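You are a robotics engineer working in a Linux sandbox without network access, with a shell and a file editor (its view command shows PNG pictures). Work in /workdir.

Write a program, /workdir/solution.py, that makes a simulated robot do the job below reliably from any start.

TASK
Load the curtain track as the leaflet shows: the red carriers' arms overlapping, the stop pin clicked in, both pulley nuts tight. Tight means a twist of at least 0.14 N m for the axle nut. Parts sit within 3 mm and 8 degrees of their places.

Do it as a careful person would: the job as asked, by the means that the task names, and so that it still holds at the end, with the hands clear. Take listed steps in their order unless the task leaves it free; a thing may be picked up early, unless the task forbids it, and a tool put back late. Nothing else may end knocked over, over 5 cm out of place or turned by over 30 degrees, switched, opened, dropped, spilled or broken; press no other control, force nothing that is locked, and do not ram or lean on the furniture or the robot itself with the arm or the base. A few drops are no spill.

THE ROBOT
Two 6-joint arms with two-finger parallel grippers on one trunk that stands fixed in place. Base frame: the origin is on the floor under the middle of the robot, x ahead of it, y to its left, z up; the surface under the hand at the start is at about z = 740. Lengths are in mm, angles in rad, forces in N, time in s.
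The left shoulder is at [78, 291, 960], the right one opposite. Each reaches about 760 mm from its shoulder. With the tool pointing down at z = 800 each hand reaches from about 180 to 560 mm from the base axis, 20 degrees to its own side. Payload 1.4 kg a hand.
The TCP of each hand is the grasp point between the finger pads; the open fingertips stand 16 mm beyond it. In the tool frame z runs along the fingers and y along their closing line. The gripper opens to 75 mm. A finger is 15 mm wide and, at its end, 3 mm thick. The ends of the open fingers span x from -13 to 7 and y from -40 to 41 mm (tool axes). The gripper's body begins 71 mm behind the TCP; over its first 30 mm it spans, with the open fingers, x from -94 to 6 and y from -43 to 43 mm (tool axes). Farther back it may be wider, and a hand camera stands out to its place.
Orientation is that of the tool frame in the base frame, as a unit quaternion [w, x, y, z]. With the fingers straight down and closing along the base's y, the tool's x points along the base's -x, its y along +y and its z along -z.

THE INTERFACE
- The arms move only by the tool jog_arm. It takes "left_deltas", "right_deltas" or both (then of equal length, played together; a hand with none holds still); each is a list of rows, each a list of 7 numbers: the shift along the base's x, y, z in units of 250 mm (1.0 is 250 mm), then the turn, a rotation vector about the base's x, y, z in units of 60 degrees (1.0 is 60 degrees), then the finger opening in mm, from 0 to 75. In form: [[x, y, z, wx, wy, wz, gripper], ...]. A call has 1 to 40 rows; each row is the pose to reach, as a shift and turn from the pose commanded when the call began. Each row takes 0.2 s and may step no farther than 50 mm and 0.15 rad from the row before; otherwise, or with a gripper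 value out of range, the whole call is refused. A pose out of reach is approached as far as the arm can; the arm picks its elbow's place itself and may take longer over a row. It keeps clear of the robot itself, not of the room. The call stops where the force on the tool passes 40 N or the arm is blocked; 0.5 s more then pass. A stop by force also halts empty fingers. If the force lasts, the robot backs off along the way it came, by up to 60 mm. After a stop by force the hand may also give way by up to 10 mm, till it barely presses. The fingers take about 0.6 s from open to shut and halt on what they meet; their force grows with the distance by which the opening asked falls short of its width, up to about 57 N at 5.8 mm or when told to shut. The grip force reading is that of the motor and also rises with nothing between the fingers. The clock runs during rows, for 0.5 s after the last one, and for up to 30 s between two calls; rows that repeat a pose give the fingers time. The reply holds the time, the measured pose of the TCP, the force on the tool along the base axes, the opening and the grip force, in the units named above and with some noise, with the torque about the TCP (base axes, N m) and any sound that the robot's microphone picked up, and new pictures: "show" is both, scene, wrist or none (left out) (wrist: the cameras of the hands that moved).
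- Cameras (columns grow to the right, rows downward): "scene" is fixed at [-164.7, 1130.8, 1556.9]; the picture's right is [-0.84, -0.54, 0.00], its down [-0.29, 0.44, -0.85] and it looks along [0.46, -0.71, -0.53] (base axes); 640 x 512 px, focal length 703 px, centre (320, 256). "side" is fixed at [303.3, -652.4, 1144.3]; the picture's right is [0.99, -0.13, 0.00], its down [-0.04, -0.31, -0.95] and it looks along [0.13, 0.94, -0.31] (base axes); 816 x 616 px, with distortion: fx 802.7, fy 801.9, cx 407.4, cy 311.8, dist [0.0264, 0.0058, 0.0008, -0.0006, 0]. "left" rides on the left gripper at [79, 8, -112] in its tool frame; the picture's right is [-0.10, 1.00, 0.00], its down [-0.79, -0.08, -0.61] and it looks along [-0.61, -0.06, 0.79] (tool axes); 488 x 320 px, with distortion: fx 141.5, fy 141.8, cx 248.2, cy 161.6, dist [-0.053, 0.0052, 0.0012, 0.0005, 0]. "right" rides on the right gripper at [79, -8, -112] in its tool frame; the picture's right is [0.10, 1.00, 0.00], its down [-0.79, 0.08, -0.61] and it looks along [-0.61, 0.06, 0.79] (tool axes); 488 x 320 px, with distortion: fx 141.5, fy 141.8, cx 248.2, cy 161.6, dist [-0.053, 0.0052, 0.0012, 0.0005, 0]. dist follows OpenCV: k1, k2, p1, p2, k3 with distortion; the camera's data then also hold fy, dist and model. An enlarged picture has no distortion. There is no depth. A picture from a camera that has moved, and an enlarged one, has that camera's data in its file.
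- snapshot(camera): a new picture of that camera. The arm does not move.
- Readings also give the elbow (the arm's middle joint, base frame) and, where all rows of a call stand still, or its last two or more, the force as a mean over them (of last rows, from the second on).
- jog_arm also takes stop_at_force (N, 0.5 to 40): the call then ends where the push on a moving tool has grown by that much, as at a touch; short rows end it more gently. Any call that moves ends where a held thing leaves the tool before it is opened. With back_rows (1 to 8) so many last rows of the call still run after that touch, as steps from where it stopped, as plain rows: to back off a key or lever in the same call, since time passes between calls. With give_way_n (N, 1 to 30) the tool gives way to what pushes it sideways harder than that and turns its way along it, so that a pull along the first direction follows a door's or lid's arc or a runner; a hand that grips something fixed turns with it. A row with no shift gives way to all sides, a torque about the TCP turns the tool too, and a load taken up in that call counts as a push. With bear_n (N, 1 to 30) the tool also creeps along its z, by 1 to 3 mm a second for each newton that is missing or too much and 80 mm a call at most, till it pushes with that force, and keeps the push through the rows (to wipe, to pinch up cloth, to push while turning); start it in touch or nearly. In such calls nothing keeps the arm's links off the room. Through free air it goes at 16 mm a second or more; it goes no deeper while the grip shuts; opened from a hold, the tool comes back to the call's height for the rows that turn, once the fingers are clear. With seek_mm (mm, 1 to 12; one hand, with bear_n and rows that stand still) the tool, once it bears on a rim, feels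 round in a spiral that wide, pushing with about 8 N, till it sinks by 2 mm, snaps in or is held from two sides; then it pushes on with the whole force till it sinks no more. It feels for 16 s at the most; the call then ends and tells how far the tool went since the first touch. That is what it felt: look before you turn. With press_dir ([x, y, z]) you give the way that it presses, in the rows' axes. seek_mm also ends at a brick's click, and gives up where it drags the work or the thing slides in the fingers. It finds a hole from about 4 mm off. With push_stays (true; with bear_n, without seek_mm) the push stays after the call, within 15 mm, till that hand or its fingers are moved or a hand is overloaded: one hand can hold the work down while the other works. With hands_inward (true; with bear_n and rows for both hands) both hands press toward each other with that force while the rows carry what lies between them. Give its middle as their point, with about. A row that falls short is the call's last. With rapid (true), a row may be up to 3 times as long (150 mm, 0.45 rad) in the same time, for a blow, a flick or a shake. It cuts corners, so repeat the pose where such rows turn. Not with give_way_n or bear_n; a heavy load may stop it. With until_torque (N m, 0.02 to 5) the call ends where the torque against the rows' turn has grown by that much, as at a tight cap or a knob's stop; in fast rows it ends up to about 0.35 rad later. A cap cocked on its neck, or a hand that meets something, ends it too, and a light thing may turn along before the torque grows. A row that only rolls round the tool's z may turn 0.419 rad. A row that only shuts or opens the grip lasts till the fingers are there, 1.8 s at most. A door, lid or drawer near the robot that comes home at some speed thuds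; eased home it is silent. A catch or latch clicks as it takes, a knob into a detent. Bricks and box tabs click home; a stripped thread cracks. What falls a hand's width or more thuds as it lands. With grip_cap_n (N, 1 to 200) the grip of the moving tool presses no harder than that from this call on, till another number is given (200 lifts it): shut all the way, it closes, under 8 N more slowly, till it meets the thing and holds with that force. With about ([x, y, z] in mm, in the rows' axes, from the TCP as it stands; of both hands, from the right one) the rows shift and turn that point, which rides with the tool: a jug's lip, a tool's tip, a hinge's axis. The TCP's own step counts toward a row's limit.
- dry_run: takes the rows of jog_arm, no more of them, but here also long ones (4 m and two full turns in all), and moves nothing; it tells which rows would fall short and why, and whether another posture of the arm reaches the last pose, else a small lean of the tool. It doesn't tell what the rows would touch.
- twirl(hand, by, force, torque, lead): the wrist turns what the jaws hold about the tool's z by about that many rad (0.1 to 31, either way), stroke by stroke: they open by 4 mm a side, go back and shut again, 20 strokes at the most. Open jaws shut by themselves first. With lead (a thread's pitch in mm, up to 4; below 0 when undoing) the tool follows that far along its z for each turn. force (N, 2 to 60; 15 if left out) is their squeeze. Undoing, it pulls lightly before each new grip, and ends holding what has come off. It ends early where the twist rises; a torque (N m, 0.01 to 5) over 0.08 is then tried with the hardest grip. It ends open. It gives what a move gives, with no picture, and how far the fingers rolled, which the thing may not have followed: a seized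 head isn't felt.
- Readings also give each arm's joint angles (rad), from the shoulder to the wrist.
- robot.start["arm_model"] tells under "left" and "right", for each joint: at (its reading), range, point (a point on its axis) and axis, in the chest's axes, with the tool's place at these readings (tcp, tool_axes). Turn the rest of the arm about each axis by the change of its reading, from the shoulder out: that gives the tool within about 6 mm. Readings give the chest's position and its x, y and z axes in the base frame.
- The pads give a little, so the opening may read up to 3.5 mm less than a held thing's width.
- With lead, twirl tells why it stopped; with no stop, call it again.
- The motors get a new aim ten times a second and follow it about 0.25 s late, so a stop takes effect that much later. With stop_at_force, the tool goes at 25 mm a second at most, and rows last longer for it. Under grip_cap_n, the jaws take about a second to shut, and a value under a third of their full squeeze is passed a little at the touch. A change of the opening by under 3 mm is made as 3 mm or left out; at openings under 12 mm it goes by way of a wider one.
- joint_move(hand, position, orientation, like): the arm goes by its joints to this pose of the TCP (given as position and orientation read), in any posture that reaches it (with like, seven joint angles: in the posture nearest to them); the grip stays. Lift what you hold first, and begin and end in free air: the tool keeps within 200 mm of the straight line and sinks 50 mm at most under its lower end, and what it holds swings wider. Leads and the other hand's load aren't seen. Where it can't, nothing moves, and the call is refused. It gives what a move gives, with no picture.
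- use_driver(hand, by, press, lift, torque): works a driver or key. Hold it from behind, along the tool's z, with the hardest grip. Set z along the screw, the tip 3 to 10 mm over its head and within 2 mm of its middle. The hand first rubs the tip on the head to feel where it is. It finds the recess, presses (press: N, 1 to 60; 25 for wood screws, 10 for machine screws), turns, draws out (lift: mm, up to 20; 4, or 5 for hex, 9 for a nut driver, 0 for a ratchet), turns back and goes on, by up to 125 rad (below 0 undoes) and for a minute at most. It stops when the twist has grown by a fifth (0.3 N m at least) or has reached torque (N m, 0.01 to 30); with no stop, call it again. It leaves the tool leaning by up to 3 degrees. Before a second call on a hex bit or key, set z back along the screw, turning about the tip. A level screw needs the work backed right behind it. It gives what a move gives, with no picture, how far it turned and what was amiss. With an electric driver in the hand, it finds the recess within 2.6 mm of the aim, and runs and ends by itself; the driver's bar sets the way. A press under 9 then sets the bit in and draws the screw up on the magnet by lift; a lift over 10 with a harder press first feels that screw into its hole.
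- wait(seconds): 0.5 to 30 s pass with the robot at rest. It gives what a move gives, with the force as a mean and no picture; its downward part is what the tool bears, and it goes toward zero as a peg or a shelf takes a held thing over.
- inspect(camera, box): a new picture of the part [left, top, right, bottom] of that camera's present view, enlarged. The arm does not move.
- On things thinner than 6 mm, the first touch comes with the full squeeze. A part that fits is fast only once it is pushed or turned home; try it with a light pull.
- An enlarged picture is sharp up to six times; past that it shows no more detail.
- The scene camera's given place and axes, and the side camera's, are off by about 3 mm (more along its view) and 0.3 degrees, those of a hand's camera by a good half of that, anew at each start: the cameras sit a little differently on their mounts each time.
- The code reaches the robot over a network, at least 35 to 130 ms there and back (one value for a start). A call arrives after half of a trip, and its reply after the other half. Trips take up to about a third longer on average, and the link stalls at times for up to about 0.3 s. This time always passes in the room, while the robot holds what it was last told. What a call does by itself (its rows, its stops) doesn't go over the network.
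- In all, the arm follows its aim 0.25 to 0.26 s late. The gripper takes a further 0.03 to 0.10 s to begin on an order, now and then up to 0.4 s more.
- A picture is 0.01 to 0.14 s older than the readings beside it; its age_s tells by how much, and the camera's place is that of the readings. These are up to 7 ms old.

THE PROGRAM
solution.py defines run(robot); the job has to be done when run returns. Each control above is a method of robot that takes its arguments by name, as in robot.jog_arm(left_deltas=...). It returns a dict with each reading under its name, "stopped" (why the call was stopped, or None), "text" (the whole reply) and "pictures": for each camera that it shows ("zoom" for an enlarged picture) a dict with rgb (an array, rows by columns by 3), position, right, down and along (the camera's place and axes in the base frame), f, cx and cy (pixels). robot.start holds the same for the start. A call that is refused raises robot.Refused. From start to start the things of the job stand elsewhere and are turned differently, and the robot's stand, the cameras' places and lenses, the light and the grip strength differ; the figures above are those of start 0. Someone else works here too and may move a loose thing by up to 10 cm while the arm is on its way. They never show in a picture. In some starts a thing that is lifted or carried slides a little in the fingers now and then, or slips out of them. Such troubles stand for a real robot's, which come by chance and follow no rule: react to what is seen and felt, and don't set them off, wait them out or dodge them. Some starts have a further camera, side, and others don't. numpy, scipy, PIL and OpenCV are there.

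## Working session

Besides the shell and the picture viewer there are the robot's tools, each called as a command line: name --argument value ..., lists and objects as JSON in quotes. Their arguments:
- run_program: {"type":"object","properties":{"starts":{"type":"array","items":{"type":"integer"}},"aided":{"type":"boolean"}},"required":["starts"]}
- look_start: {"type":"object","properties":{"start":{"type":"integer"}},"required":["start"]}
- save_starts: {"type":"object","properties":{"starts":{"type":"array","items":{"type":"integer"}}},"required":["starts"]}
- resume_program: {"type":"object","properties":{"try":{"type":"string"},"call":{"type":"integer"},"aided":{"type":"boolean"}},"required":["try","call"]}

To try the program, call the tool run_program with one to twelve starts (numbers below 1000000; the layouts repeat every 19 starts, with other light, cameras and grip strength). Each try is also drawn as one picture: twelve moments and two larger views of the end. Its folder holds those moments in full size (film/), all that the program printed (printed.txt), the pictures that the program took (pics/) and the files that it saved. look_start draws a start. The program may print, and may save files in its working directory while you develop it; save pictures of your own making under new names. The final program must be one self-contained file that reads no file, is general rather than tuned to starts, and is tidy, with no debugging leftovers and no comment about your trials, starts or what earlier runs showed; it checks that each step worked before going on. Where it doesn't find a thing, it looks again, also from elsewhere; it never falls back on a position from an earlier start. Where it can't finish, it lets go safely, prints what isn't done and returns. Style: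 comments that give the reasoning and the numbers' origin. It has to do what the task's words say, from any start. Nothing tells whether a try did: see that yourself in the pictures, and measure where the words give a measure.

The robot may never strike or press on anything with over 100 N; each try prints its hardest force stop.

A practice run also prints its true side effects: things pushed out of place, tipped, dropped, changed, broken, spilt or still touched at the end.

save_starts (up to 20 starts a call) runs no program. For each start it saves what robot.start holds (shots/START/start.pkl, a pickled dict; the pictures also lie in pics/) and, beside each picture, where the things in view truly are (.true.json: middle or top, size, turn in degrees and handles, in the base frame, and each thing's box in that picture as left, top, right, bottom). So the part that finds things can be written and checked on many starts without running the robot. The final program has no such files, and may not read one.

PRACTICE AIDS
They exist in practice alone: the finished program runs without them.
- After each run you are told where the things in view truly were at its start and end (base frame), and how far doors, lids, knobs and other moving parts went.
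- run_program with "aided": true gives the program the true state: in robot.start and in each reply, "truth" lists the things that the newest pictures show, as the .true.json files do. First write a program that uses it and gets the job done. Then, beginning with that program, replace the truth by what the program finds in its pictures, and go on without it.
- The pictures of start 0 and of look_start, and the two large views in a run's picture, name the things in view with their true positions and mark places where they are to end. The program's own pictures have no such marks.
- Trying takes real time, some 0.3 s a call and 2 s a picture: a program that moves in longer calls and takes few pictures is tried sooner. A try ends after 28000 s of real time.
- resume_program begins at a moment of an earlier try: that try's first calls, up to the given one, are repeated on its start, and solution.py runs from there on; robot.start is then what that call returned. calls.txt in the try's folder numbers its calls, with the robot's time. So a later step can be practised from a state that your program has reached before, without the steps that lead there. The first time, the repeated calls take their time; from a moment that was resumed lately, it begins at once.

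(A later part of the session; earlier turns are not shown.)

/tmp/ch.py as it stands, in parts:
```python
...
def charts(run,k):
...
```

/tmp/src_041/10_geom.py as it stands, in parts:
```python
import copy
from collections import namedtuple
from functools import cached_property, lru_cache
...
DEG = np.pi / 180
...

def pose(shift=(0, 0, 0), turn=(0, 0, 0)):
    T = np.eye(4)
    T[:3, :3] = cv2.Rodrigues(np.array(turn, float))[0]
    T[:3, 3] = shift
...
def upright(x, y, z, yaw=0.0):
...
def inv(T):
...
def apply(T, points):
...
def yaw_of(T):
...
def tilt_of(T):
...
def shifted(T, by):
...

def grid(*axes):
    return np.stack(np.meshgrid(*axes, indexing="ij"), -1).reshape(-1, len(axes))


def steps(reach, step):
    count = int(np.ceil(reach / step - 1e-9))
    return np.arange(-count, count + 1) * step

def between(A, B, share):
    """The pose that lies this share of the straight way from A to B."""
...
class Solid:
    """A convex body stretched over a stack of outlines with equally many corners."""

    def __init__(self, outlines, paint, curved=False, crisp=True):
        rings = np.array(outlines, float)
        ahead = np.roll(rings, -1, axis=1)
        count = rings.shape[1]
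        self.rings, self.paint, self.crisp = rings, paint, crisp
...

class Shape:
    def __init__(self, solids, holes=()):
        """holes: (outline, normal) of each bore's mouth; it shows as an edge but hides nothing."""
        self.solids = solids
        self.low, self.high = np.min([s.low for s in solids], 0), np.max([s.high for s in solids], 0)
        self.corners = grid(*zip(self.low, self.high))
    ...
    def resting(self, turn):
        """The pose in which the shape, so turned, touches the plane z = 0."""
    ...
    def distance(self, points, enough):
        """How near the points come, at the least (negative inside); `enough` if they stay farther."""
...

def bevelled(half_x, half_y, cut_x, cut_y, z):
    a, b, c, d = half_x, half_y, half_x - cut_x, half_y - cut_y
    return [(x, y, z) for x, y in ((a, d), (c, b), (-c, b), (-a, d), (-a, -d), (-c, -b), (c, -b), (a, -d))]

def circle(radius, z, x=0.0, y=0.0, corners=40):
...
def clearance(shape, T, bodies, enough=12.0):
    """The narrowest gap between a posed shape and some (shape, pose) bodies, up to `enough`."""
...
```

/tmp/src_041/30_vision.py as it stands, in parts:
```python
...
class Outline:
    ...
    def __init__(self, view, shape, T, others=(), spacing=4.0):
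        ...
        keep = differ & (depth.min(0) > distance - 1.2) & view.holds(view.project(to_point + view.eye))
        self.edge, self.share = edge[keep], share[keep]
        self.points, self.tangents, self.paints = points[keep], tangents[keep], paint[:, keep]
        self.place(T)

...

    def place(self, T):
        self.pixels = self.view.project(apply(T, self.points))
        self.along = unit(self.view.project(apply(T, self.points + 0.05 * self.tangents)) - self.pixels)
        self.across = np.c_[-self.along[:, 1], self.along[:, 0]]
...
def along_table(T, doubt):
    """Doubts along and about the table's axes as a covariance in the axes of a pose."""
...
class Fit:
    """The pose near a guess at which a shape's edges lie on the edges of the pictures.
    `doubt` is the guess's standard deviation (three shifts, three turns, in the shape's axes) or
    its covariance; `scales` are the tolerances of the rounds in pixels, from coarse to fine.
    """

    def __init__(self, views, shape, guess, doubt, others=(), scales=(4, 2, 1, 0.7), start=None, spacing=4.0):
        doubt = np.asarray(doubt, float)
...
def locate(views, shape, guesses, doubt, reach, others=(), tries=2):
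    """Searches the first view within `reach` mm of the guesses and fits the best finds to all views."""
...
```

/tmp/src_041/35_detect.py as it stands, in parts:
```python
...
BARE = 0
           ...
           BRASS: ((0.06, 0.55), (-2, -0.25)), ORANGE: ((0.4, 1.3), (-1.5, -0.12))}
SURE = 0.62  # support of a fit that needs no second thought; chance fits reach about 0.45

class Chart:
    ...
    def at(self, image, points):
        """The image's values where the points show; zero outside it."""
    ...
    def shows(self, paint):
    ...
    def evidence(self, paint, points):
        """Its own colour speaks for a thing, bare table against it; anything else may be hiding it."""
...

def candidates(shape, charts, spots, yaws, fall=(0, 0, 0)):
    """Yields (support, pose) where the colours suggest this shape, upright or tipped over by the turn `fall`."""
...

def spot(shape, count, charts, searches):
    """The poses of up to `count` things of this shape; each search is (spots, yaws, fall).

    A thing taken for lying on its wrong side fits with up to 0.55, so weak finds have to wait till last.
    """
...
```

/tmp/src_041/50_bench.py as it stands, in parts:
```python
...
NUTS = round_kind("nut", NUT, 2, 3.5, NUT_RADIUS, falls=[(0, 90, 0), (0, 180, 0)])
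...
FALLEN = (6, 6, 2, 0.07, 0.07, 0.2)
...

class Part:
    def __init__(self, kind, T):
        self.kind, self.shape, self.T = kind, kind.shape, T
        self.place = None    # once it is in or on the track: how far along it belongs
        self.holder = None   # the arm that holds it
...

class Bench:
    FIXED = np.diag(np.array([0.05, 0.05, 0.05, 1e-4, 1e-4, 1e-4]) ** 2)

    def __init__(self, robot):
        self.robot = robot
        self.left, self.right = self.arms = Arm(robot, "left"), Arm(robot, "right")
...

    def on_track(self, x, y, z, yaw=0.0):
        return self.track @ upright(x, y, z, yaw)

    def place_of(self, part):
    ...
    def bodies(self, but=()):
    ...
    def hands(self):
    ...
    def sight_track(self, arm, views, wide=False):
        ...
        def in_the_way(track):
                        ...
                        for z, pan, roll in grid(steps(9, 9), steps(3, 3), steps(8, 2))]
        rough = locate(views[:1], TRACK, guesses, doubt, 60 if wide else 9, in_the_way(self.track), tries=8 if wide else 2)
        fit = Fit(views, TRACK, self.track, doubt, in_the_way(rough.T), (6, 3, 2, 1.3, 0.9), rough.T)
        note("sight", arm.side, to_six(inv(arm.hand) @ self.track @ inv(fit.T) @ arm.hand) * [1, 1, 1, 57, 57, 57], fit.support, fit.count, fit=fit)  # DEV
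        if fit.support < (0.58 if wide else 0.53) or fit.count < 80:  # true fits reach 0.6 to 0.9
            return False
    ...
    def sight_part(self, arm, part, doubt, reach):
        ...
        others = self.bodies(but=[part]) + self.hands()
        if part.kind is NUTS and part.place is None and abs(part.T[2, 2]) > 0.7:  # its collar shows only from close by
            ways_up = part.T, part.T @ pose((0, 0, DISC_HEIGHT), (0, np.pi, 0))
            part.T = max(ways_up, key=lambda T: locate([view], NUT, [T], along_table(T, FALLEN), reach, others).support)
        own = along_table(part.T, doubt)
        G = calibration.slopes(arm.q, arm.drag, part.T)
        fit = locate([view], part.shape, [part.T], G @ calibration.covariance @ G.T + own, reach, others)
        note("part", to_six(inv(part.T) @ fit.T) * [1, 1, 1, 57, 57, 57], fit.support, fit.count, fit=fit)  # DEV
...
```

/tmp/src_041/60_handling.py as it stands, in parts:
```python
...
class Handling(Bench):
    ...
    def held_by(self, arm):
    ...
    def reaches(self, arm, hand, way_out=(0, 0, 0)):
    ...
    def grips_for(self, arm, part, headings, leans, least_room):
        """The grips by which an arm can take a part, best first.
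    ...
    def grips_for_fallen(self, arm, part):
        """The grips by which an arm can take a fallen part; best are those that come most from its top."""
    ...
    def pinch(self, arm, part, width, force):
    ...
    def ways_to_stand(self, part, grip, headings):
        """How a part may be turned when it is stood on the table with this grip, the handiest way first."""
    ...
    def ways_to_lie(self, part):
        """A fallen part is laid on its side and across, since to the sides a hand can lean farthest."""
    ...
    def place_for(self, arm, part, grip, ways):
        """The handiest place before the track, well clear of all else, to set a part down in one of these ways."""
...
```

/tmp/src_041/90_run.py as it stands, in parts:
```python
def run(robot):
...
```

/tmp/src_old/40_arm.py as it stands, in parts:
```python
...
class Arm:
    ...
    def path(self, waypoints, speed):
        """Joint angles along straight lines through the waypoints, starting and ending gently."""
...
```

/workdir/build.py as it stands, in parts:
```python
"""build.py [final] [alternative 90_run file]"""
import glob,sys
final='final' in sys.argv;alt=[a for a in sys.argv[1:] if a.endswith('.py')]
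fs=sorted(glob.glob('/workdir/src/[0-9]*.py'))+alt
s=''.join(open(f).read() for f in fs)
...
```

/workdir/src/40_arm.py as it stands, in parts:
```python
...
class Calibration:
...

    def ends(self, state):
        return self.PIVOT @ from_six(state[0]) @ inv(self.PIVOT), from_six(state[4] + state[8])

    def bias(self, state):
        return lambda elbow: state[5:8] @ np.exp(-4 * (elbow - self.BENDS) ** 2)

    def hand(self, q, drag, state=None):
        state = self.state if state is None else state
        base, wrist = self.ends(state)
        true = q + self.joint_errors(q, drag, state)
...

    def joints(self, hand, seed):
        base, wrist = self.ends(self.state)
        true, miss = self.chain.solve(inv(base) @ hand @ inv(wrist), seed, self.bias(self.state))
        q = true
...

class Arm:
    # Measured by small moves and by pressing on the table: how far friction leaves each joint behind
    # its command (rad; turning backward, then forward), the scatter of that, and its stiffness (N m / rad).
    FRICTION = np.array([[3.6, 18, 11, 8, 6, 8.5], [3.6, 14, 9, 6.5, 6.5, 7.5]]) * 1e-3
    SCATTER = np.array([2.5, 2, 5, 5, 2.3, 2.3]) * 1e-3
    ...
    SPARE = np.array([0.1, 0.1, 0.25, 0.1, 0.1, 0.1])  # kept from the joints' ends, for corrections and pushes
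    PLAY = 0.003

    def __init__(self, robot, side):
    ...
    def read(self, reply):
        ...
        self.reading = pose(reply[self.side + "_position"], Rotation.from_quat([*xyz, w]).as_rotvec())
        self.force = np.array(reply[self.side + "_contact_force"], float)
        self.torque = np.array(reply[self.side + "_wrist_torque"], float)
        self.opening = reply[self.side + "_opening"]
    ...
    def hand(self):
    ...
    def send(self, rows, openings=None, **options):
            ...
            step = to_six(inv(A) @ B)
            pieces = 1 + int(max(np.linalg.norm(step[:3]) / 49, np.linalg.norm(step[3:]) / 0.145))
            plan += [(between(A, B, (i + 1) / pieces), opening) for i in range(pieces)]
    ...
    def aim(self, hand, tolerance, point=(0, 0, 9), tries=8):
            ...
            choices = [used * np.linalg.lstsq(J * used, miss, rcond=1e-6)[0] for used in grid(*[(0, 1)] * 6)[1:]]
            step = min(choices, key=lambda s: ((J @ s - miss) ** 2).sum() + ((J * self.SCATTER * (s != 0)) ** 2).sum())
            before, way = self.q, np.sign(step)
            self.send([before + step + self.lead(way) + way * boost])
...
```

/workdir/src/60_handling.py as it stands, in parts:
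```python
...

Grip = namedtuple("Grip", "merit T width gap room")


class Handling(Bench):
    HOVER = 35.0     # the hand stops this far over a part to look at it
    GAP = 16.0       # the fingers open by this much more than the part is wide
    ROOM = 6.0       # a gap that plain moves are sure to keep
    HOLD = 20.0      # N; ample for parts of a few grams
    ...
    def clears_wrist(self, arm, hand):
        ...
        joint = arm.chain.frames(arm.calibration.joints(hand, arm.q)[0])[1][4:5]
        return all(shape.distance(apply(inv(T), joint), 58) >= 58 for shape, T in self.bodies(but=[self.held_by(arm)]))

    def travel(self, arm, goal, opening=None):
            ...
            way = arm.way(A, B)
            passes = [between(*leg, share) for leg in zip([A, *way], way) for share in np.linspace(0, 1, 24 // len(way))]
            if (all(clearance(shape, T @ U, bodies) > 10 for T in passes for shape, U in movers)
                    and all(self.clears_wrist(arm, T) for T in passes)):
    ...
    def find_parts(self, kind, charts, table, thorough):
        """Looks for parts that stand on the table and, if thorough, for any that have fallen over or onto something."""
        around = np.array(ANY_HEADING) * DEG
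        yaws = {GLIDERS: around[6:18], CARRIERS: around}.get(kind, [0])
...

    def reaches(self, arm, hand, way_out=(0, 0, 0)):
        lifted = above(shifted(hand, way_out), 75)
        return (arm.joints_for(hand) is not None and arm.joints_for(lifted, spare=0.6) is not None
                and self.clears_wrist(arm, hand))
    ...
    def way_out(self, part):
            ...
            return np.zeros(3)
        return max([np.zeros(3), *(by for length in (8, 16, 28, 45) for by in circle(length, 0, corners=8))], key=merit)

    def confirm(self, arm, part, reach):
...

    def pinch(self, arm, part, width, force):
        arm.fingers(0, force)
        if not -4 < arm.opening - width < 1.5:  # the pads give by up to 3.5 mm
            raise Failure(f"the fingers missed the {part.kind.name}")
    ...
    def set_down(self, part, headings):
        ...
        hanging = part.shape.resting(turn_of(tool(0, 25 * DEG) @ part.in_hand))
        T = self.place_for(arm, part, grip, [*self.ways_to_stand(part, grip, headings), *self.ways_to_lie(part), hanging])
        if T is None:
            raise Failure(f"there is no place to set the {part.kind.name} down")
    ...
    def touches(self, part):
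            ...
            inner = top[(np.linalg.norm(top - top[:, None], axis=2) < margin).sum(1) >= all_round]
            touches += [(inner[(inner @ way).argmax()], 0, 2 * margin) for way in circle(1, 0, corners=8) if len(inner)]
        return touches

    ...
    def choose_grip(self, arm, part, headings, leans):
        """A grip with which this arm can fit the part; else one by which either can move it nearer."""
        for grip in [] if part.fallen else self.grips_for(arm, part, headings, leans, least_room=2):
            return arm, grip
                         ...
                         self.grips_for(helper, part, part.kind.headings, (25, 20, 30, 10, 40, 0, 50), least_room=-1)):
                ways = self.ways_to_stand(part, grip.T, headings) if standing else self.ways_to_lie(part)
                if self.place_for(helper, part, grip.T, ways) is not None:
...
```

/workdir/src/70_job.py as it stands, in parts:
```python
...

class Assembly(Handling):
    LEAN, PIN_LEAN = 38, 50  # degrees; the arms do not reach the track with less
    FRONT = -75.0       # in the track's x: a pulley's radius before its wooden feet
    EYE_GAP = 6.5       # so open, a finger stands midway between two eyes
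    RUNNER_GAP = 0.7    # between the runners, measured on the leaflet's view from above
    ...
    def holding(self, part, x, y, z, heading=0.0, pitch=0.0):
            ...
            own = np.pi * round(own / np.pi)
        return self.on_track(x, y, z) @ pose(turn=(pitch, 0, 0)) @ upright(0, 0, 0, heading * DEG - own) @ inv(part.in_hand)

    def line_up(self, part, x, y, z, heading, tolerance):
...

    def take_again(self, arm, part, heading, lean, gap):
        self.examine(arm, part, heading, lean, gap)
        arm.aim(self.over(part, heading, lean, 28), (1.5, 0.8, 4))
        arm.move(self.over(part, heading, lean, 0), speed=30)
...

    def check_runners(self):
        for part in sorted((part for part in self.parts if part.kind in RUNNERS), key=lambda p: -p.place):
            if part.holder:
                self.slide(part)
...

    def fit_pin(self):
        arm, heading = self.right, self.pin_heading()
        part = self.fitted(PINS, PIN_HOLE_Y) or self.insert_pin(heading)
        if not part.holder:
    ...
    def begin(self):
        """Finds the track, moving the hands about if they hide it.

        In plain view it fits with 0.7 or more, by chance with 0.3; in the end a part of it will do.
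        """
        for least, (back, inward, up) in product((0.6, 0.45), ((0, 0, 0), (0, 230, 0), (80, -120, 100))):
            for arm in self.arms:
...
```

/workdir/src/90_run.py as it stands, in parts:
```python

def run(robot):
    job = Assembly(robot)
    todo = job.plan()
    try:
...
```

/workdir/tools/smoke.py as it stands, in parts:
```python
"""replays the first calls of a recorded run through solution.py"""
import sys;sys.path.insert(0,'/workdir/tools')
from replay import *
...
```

```bash
cd /workdir && cat > /tmp/e1.py <<'EOF'
import sys;sys.path.insert(0,'/workdir/tools')
from ed import edit
edit('src/10_geom.py',
("import copy\n",'''"""Loads a curtain track: four gliders, two carriers, four gliders, stop pin, two pulleys, two nuts.

The arms are soft and their readings are off by millimetres and degrees, while the parts have about
a millimetre of play. So every place is reckoned from the track, and the hand's camera measures
track, fingers and part in one and the same picture, by fitting their known shapes to its edges.

The file builds up in layers: poses and shapes, fitting, spotting the loose parts, the arm, the
bench (what stands where), handling (finding, taking, carrying) and the steps of the leaflet.
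Each step checks its result and raises Failure if that is wrong; it is then tried again from
wherever the part has got to.
"""

import copy
'''),
('''def pose(shift=(0, 0, 0), turn=(0, 0, 0)):
''','''def pose(shift=(0, 0, 0), turn=(0, 0, 0)):
    """The pose with this origin and this rotation vector."""
'''),
('''def grid(*axes):
''','''def grid(*axes):
    """All combinations of the axes' values, one in each row."""
'''),
('''def steps(reach, step):
''','''def steps(reach, step):
    """Values this step apart that cover -reach to reach."""
'''),
('''    """A convex body stretched over a stack of outlines with equally many corners."""
''','''    """A convex body stretched over a stack of outlines with equally many corners.

    If it is curved, the edges between its sides show only as its silhouette. If it is not crisp,
    its form is only roughly known: it hides and obstructs, but its edges are not looked for.
    """
'''),
('''class Shape:
    def __init__(self, solids, holes=()):
        """holes: (outline, normal) of each bore's mouth; it shows as an edge but hides nothing."""
''','''class Shape:
    """Some solids, and the mouths of their bores as (outline, normal); these show but hide nothing."""

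    def __init__(self, solids, holes=()):
'''),
('''def bevelled(half_x, half_y, cut_x, cut_y, z):
''','''def bevelled(half_x, half_y, cut_x, cut_y, z):
    """A rectangle with its corners cut off."""
'''))

edit('src/30_vision.py',
('''        self.edge, self.share = edge[keep], share[keep]
        self.points, self.tangents, self.paints = points[keep], tangents[keep], paint[:, keep]
''','''        self.points, self.tangents = points[keep], tangents[keep]
'''),
('''    def place(self, T):
''','''    def place(self, T):
        """Works out the points' pixels, and the ways along and across their edges, for this pose."""
'''),
('''    its covariance; `scales` are the tolerances of the rounds in pixels, from coarse to fine.
''','''    its covariance; `scales` are the tolerances of the rounds in pixels, from coarse to fine.
    The results are T, its inverse covariance `information`, the `count` of the outline's points
    and their `support`: 1 if all lie on strong edges, 0.6 to 0.9 for a true fit, up to 0.45 by chance.
'''))

edit('src/35_detect.py',
("SURE = 0.62  # support of a fit that needs no second thought; chance fits reach about 0.45","SURE = 0.62  # the support of a fit that needs no second thought"),
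("def candidates(shape, charts, spots, yaws, fall=(0, 0, 0)):","def spot(shape",'''def promising(charts, spots, paint, top):
    """The spots round which this paint shows where the top of a thing would be."""
    crown = circle(max(7, np.linalg.norm(top[:2])), top[2], corners=8)
    spots = spots[sum(chart.evidence(paint, spots[:, None] + crown).max(1) for chart in charts) > 0]
    # The leaflet and the floor may be as pale as a glider, but they have no bare table round them.
    ring = spots[:, None] + circle(30, 0, corners=12)
    seen = sum(chart.at(chart.free, ring) for chart in charts) > 0
    bare = sum(chart.at(chart.shows(BARE), ring) for chart in charts) > 0
    return spots[(seen & ~bare).mean(1) < 0.45]


def verify(shape, guesses, views, known):
    """Fits the guesses to the views; gives the support and pose of the best that runs into nothing known."""
    tilt = 0.1 if tilt_of(guesses[0]) > 0.1 else 0.004
    fits = [Fit(views, shape, guess, along_table(guess, (5, 5, 1, tilt, tilt, 0.3)), known,
                (4, 2.5, 1.6, 1.2, 0.9), spacing=3) for guess in guesses]
    T = max(fits, key=lambda fit: fit.support * (fit.support > 0.3 and clearance(shape, fit.T, known, 0) > -3)).T
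    # The views disagree by a millimetre or two, so each gets that much leeway to bear the fit out.
    checks = [Fit([view], shape, T, [1.5] * 3 + [0.01] * 3, known, (1.6, 0.9), spacing=3) for view in views]
    return sum(check.support * check.count for check in checks) / (3 + sum(check.count for check in checks)), T


def candidates(shape, charts, spots, yaws, fall=(0, 0, 0)):
    """Yields (support, pose) where the colours suggest this shape, upright or tipped over by the turn `fall`."""
    paint, fallen = shape.solids[-1].paint, np.any(fall)
    # Points well inside the shape, which vote for a pose by the colour that shows where they are.
    probes = np.concatenate([s.centre + 0.7 * (s.rings[:, ::s.rings.shape[1] // 4].reshape(-1, 3) - s.centre)
                             for s in shape.solids if s.paint == paint and s.crisp])
    rest = shape.resting(fall)
    rest = shifted(rest, apply(rest, (0, 0, shape.high[2] / 2)) * (-1, -1, 0))
    spots = promising(charts, spots, paint, apply(rest, (0, 0, shape.high[2] - 4)))
    nudges = np.array([0, 20, -20, 180] if fallen else range(0, 360, 30))[:(len(yaws) + 1) // 2] * DEG
    for _ in range(40):
        if not len(spots):
            return
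        points = spots[:, None, None] + np.array([apply(upright(0, 0, 0, yaw) @ rest, probes) for yaw in yaws])
        votes = np.array([chart.evidence(paint, points).mean(2) for chart in charts])
        where, turn = np.unravel_index(votes.sum(0).argmax(), votes.shape[1:])
        place, votes = spots[where], votes[:, where, turn]
        if votes.sum() < 0.5:
            return
        guesses = [upright(*place, yaws[turn] + nudge) @ rest for nudge in nudges]
        views = [charts[i].view for i in np.argsort(-votes)[:3] if votes[i] > 0]
        support, T = verify(shape, guesses, views, charts[0].known)
        note("spot", paint, T[:3, 3], yaw_of(T) / DEG, tilt_of(T) / DEG, votes.sum(), support)  # DEV
        # Beside a middling fit there may be a good one.
        spots = spots[np.linalg.norm(spots - place, axis=1) > (8 if 0.3 < support <= SURE else 20)]
        if support > 0.5:
            yield support, T if fallen else upright(*T[:2, 3], place[2], yaw_of(T))


'''),
("    A thing taken for lying on its wrong side fits with up to 0.55, so weak finds have to wait till last.","    A fallen thing fits fairly well the wrong way round, too, so weak finds have to wait till last."))

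edit('src/40_arm.py',
('''        self.force = np.array(reply[self.side + "_contact_force"], float)
''','''        self.force = np.array(reply[self.side + "_contact_force"], float)  # DEV
'''),
("            step = min(choices, key=lambda s: ((J @ s - miss) ** 2).sum() + ((J * self.SCATTER * (s != 0)) ** 2).sum())\n",
'''            scatter = ((J * self.SCATTER) ** 2).sum(0)
            step = min(choices, key=lambda s: ((J @ s - miss) ** 2).sum() + scatter[s != 0].sum())
'''),
('''    def ends(self, state):
''','''    def ends(self, state):
        """The errors at the two ends of the chain: of its base, and of the hand on its wrist."""
'''),
('''    def bias(self, state):
''','''    def bias(self, state):
        """The hand's shift as a smooth function of the elbow's bend."""
'''),
('''    def hand(self, q, drag, state=None):
''','''    def hand(self, q, drag, state=None):
        """The true hand's pose at these readings."""
'''),
('''    def joints(self, hand, seed):
''','''    def joints(self, hand, seed):
        """The readings at which the true hand has this pose, and by how far (mm) they miss it."""
'''),
('''class Arm:
''','''class Arm:
    """One arm with its fingers and camera. Poses are those of the true hand, not of its readings."""

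'''),
("    PLAY = 0.003\n","    PLAY = 0.003  # rad that the first motor turns before its link follows\n"),
('''            pieces = 1 + int(max(''','''            # A row may step by 50 mm and 0.15 rad, and a call may have 40 rows.
            pieces = 1 + int(max('''))

edit('src/50_bench.py',
('''class Part:
''','''class Part:
    """One part of the kit; T is its pose while no hand holds it."""

'''),
('''class Bench:
    FIXED = np.diag(np.array([0.05, 0.05, 0.05, 1e-4, 1e-4, 1e-4]) ** 2)
''','''class Bench:
    """The track, the parts and the arms, and how the cameras measure them against each other."""

    FIXED = np.diag(np.array([0.05, 0.05, 0.05, 1e-4, 1e-4, 1e-4]) ** 2)  # the track is the datum for all else
'''),
('''    def on_track(self, x, y, z, yaw=0.0):
''','''    def on_track(self, x, y, z, yaw=0.0):
        """The pose that has this place in the track's axes."""
'''),
("        rough = locate(views[:1], TRACK, guesses, doubt, 60 if wide else 9, in_the_way(self.track), tries=8 if wide else 2)\n",
'''        reach, tries = (60, 8) if wide else (9, 2)
        rough = locate(views[:1], TRACK, guesses, doubt, reach, in_the_way(self.track), tries)
'''),
("  # true fits reach 0.6 to 0.9","  # a wide search has more luck"),
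("        if part.kind is NUTS and part.place is None and abs","        own = along_table(part.T, doubt)",'''        if part.kind is NUTS and part.place is None and abs(part.T[2, 2]) > 0.7:
            # Only from close by does its collar tell which way up a nut is.
            ways_up = part.T, part.T @ pose((0, 0, DISC_HEIGHT), (0, np.pi, 0))
            supports = [locate([view], NUT, [T], along_table(T, FALLEN), reach, others).support for T in ways_up]
            part.T = ways_up[np.argmax(supports)]
'''))

edit('src/60_handling.py',
('''Grip = namedtuple("Grip", "merit T width gap room")
''','''# T: the hand in the part's axes; width: the part's there; gap: how much wider the fingers open;
# room: how near they then come to other things.
Grip = namedtuple("Grip", "merit T width gap room")
'''),
('''class Handling(Bench):
''','''class Handling(Bench):
    """Gets loose parts into the hand, wherever they stand or have fallen."""

'''),
('''        return all(shape.distance(apply(inv(T), joint), 58) >= 58 for shape, T in self.bodies(but=[self.held_by(arm)]))
''','''        bodies, least = self.bodies(but=[self.held_by(arm)]), 48 + 10
        return all(shape.distance(apply(inv(T), joint), least) >= least for shape, T in bodies)
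'''),
('''            passes = [between(*leg, share) for leg in zip([A, *way], way) for share in np.linspace(0, 1, 24 // len(way))]
''','''            shares = np.linspace(0, 1, 24 // len(way))
            passes = [between(*leg, share) for leg in zip([A, *way], way) for share in shares]
'''),
('''        """Looks for parts that stand on the table and, if thorough, for any that have fallen over or onto something."""
''','''        """Looks for parts that stand on the table; if thorough, also for any fallen over or onto something."""
'''),
('''    def reaches(self, arm, hand, way_out=(0, 0, 0)):
''','''    def reaches(self, arm, hand, way_out=(0, 0, 0)):
        """Whether an arm can take this pose and lift a part from there."""
'''),
('''        return max([np.zeros(3), *(by for length in (8, 16, 28, 45) for by in circle(length, 0, corners=8))], key=merit)
''','''        shifts = [by for length in (8, 16, 28, 45) for by in circle(length, 0, corners=8)]
        return max([np.zeros(3), *shifts], key=merit)
'''),
('''    def pinch(self, arm, part, width, force):
''','''    def pinch(self, arm, part, width, force):
        """Shuts the fingers; their opening tells whether they have the part."""
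'''),
('''        T = self.place_for(arm, part, grip, [*self.ways_to_stand(part, grip, headings), *self.ways_to_lie(part), hanging])
''','''        ways = [*self.ways_to_stand(part, grip, headings), *self.ways_to_lie(part), hanging]
        T = self.place_for(arm, part, grip, ways)
'''),
('''            touches += [(inner[(inner @ way).argmax()], 0, 2 * margin) for way in circle(1, 0, corners=8) if len(inner)]
''','''            if len(inner):
                touches += [(inner[(inner @ way).argmax()], 0, 2 * margin) for way in circle(1, 0, corners=8)]
'''),
("        for grip in [] if part.fallen else","                ways = self.ways_to_stand",'''        grips = [] if part.fallen else self.grips_for(arm, part, headings, leans, least_room=2)
        if grips:
            return arm, grips[0]
        helpers = sorted(self.arms, key=lambda a: np.linalg.norm(a.chain.points[0] - part.T[:3, 3]))
        for standing, helper in product((True, False) if part.fallen else [True], helpers):
            if part.fallen:
                grips = self.grips_for_fallen(helper, part)
            else:
                grips = self.grips_for(helper, part, part.kind.headings, (25, 20, 30, 10, 40, 0, 50), least_room=-1)
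            for grip in grips:
'''))

edit('src/70_job.py',
('''class Assembly(Handling):
''','''class Assembly(Handling):
    """The job itself. Places are in the track's axes, headings and leans in degrees."""

'''),
('''        return self.on_track(x, y, z) @ pose(turn=(pitch, 0, 0)) @ upright(0, 0, 0, heading * DEG - own) @ inv(part.in_hand)
''','''        turn = pose(turn=(pitch, 0, 0)) @ upright(0, 0, 0, heading * DEG - own)
        return self.on_track(x, y, z) @ turn @ inv(part.in_hand)
'''),
('''    def take_again(self, arm, part, heading, lean, gap):
''','''    def take_again(self, arm, part, heading, lean, gap):
        """Grips a part that is in or on the track, but not yet as it should be."""
'''),
('''    def check_runners(self):
''','''    def check_runners(self):
        """Goes along the whole row, since the work on one runner or on the pin may nudge another."""
'''),
('''    def fit_pin(self):
''','''    def fit_pin(self):
        """Inserts the pin, presses it home and looks whether its head has stayed down on the lips."""
'''),
('''        """Finds the track, moving the hands about if they hide it.

        In plain view it fits with 0.7 or more, by chance with 0.3; in the end a part of it will do.
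        """
''','''        """Finds the track, moving the hands about if they hide it; in a second round a part of it will do."""
'''))
edit('src/90_run.py',('''def run(robot):
''','''def run(robot):
    """Takes the steps in their order, stops at one that cannot be done, and always clears the hands."""
'''))
EOF
python /tmp/e1.py && python build.py final && awk 'length>116{print FNR": "length": "$0}' solution.py | cut -c1-170; python build.py; cat tools/det.sh; export OMP_NUM_THREADS=1; python tools/smoke.py 026_start40 27 | tail -5 | cut -c1-200
```

```text
448: 117:         profile = np.mean([sample(self.view.rgb, line + s * self.along[:, None]) for s in (-1.5, -0.5, 0.5, 1.5)], 0)
921: 118:         for q, opening in zip(rows, np.broadcast_to(self.asked_opening if openings is None else openings, len(rows))):
1400: 118:             lifted = min(clearance(part.shape, above(shifted(part.T, by), h), bodies[:1], 6) for h in range(8, 60, 8))
1648: 117:             arm.aim(self.holding(part, x, y, z, heading), (0.8 * tolerance, 0.8 * tolerance, 3), part.in_hand[:3, 3])
1764: 118:         return next((h for h in (70, 65, 60, 55) if self.reaches(self.right, home @ PINS.grip(h, self.PIN_LEAN))), 50)
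#!/bin/bash
cd /workdir; export OMP_NUM_THREADS=1; L=($(ls /tmp/sv | sed 's/.pkl//')); n=${#L[@]}; (python tools/det.py ${L[@]:0:n/2} > /tmp/o1 2>&1 & python tools/det.py ${L[@]:n/2} > /tmp/o2 2>&1; wait); cat /tmp/o1 /tmp/o2 | cut -c1-150 | sed 's/ 15 wrong \[\]//; s/_start/_/'
24 46s spot 7 [370.5 474.1 739.3] 4.53 0.01 1.56 0.79 
24 46s TAKE left glider [501.7 163.1 740.0] -6.26 5.78 16.00 6.00 
27 59s part [-0.4 -0.4 0.2 -0.0 0.1 1.4] 0.84 168 #10
28 61s STEP clearing the left hand 
28 61s END real 32 cpu 33 
```

```bash
cd /workdir && export OMP_NUM_THREADS=1 && python build.py && CHECK=1 python tools/fake.py 17 3 | uniq | cut -c1-200; timeout 500 tools/det.sh | head -40 | cut -c1-80 | paste - - | cut -c1-160
```

```text
17 left: [] sim 551 calls 336 cpu 31 {'stop pin': 1.5}
3 left: [] sim 556 calls 340 cpu 40 {}
026_40 2 good  bad 0.88/8/0 0.87/6/0 13s	026_42 4 good  bad 0.87/7/0 0.86/6/0 8s
026_49 11 good  bad 0.88/7/0 0.88/6/0 13s	026_50 12 good  bad 0.84/7/0 0.84/4/0 9s
026_51 13 good  bad 0.9/7/0 0.89/7/0 10s	026_55 17 good  bad 0.86/6/0 0.85/6/0 10s
028_60 3 good  bad 0.9/7/0 0.89/6/0 11s	028_63 6 good  bad 0.92/7/0 0.9/6/0 12s
028_73 16 good  bad 0.89/6/0 0.87/6/0 8s	029_58 1 good  bad 0.86/7/0 0.85/6/0 8s
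029_72 15 good  bad 0.84/6/0 0.82/7/0 10s	029_75 18 good  bad 0.93/7/0 0.89/7/0 7s
029_78 2 good  bad 0.88/6/0 0.86/7/0 11s	029_80 4 good  bad 0.87/6/0 0.86/7/0 6s
029_83 7 good  bad 0.85/6/0 0.85/6/0 7s	029_87 11 good  bad 0.83/6/0 0.82/7/0 11s
029_88 12 good  bad 0.89/7/0 0.88/6/0 7s	029_89 13 good  bad 0.88/8/0 0.85/7/0 9s
029_93 17 good  bad 0.86/6/0 0.86/6/0 8s	034_57 0 good  bad 0.87/7/0 0.86/8/0 13s
034_62 5 good  bad 0.87/6/0 0.86/7/0 7s	034_65 8 good  bad 0.9/7/0 0.87/6/0 10s
034_66 9 good  bad 0.88/8/0 0.88/7/0 8s	034_67 10 good  bad 0.9/7/0 0.89/4/0 6s
034_71 14 good  bad 0.88/7/0 0.86/6/0 9s	035_100 5 good  bad 0.88/7/0 0.86/6/0 7s
035_101 6 good  bad 0.9/7/0 0.89/6/0 11s	035_102 7 good  bad 0.87/6/0 0.86/7/0 13s
035_103 8 good  bad 0.9/7/0 0.88/6/0 12s	035_104 9 good  bad 0.89/7/0 0.87/8/0 9s
035_105 10 good  bad 0.88/4/0 0.85/8/0 5s	035_106 11 good  bad 0.87/4/0 0.86/6/0 9s
035_107 12 good  bad 0.83/6/0 0.8/7/0 10s	035_108 13 good  bad 0.88/7/0 0.87/6/0 10s
035_109 14 good  bad 0.83/7/0 0.83/4/0 8s	035_111 16 good  bad 0.85/6/0 0.82/6/0 7s
```

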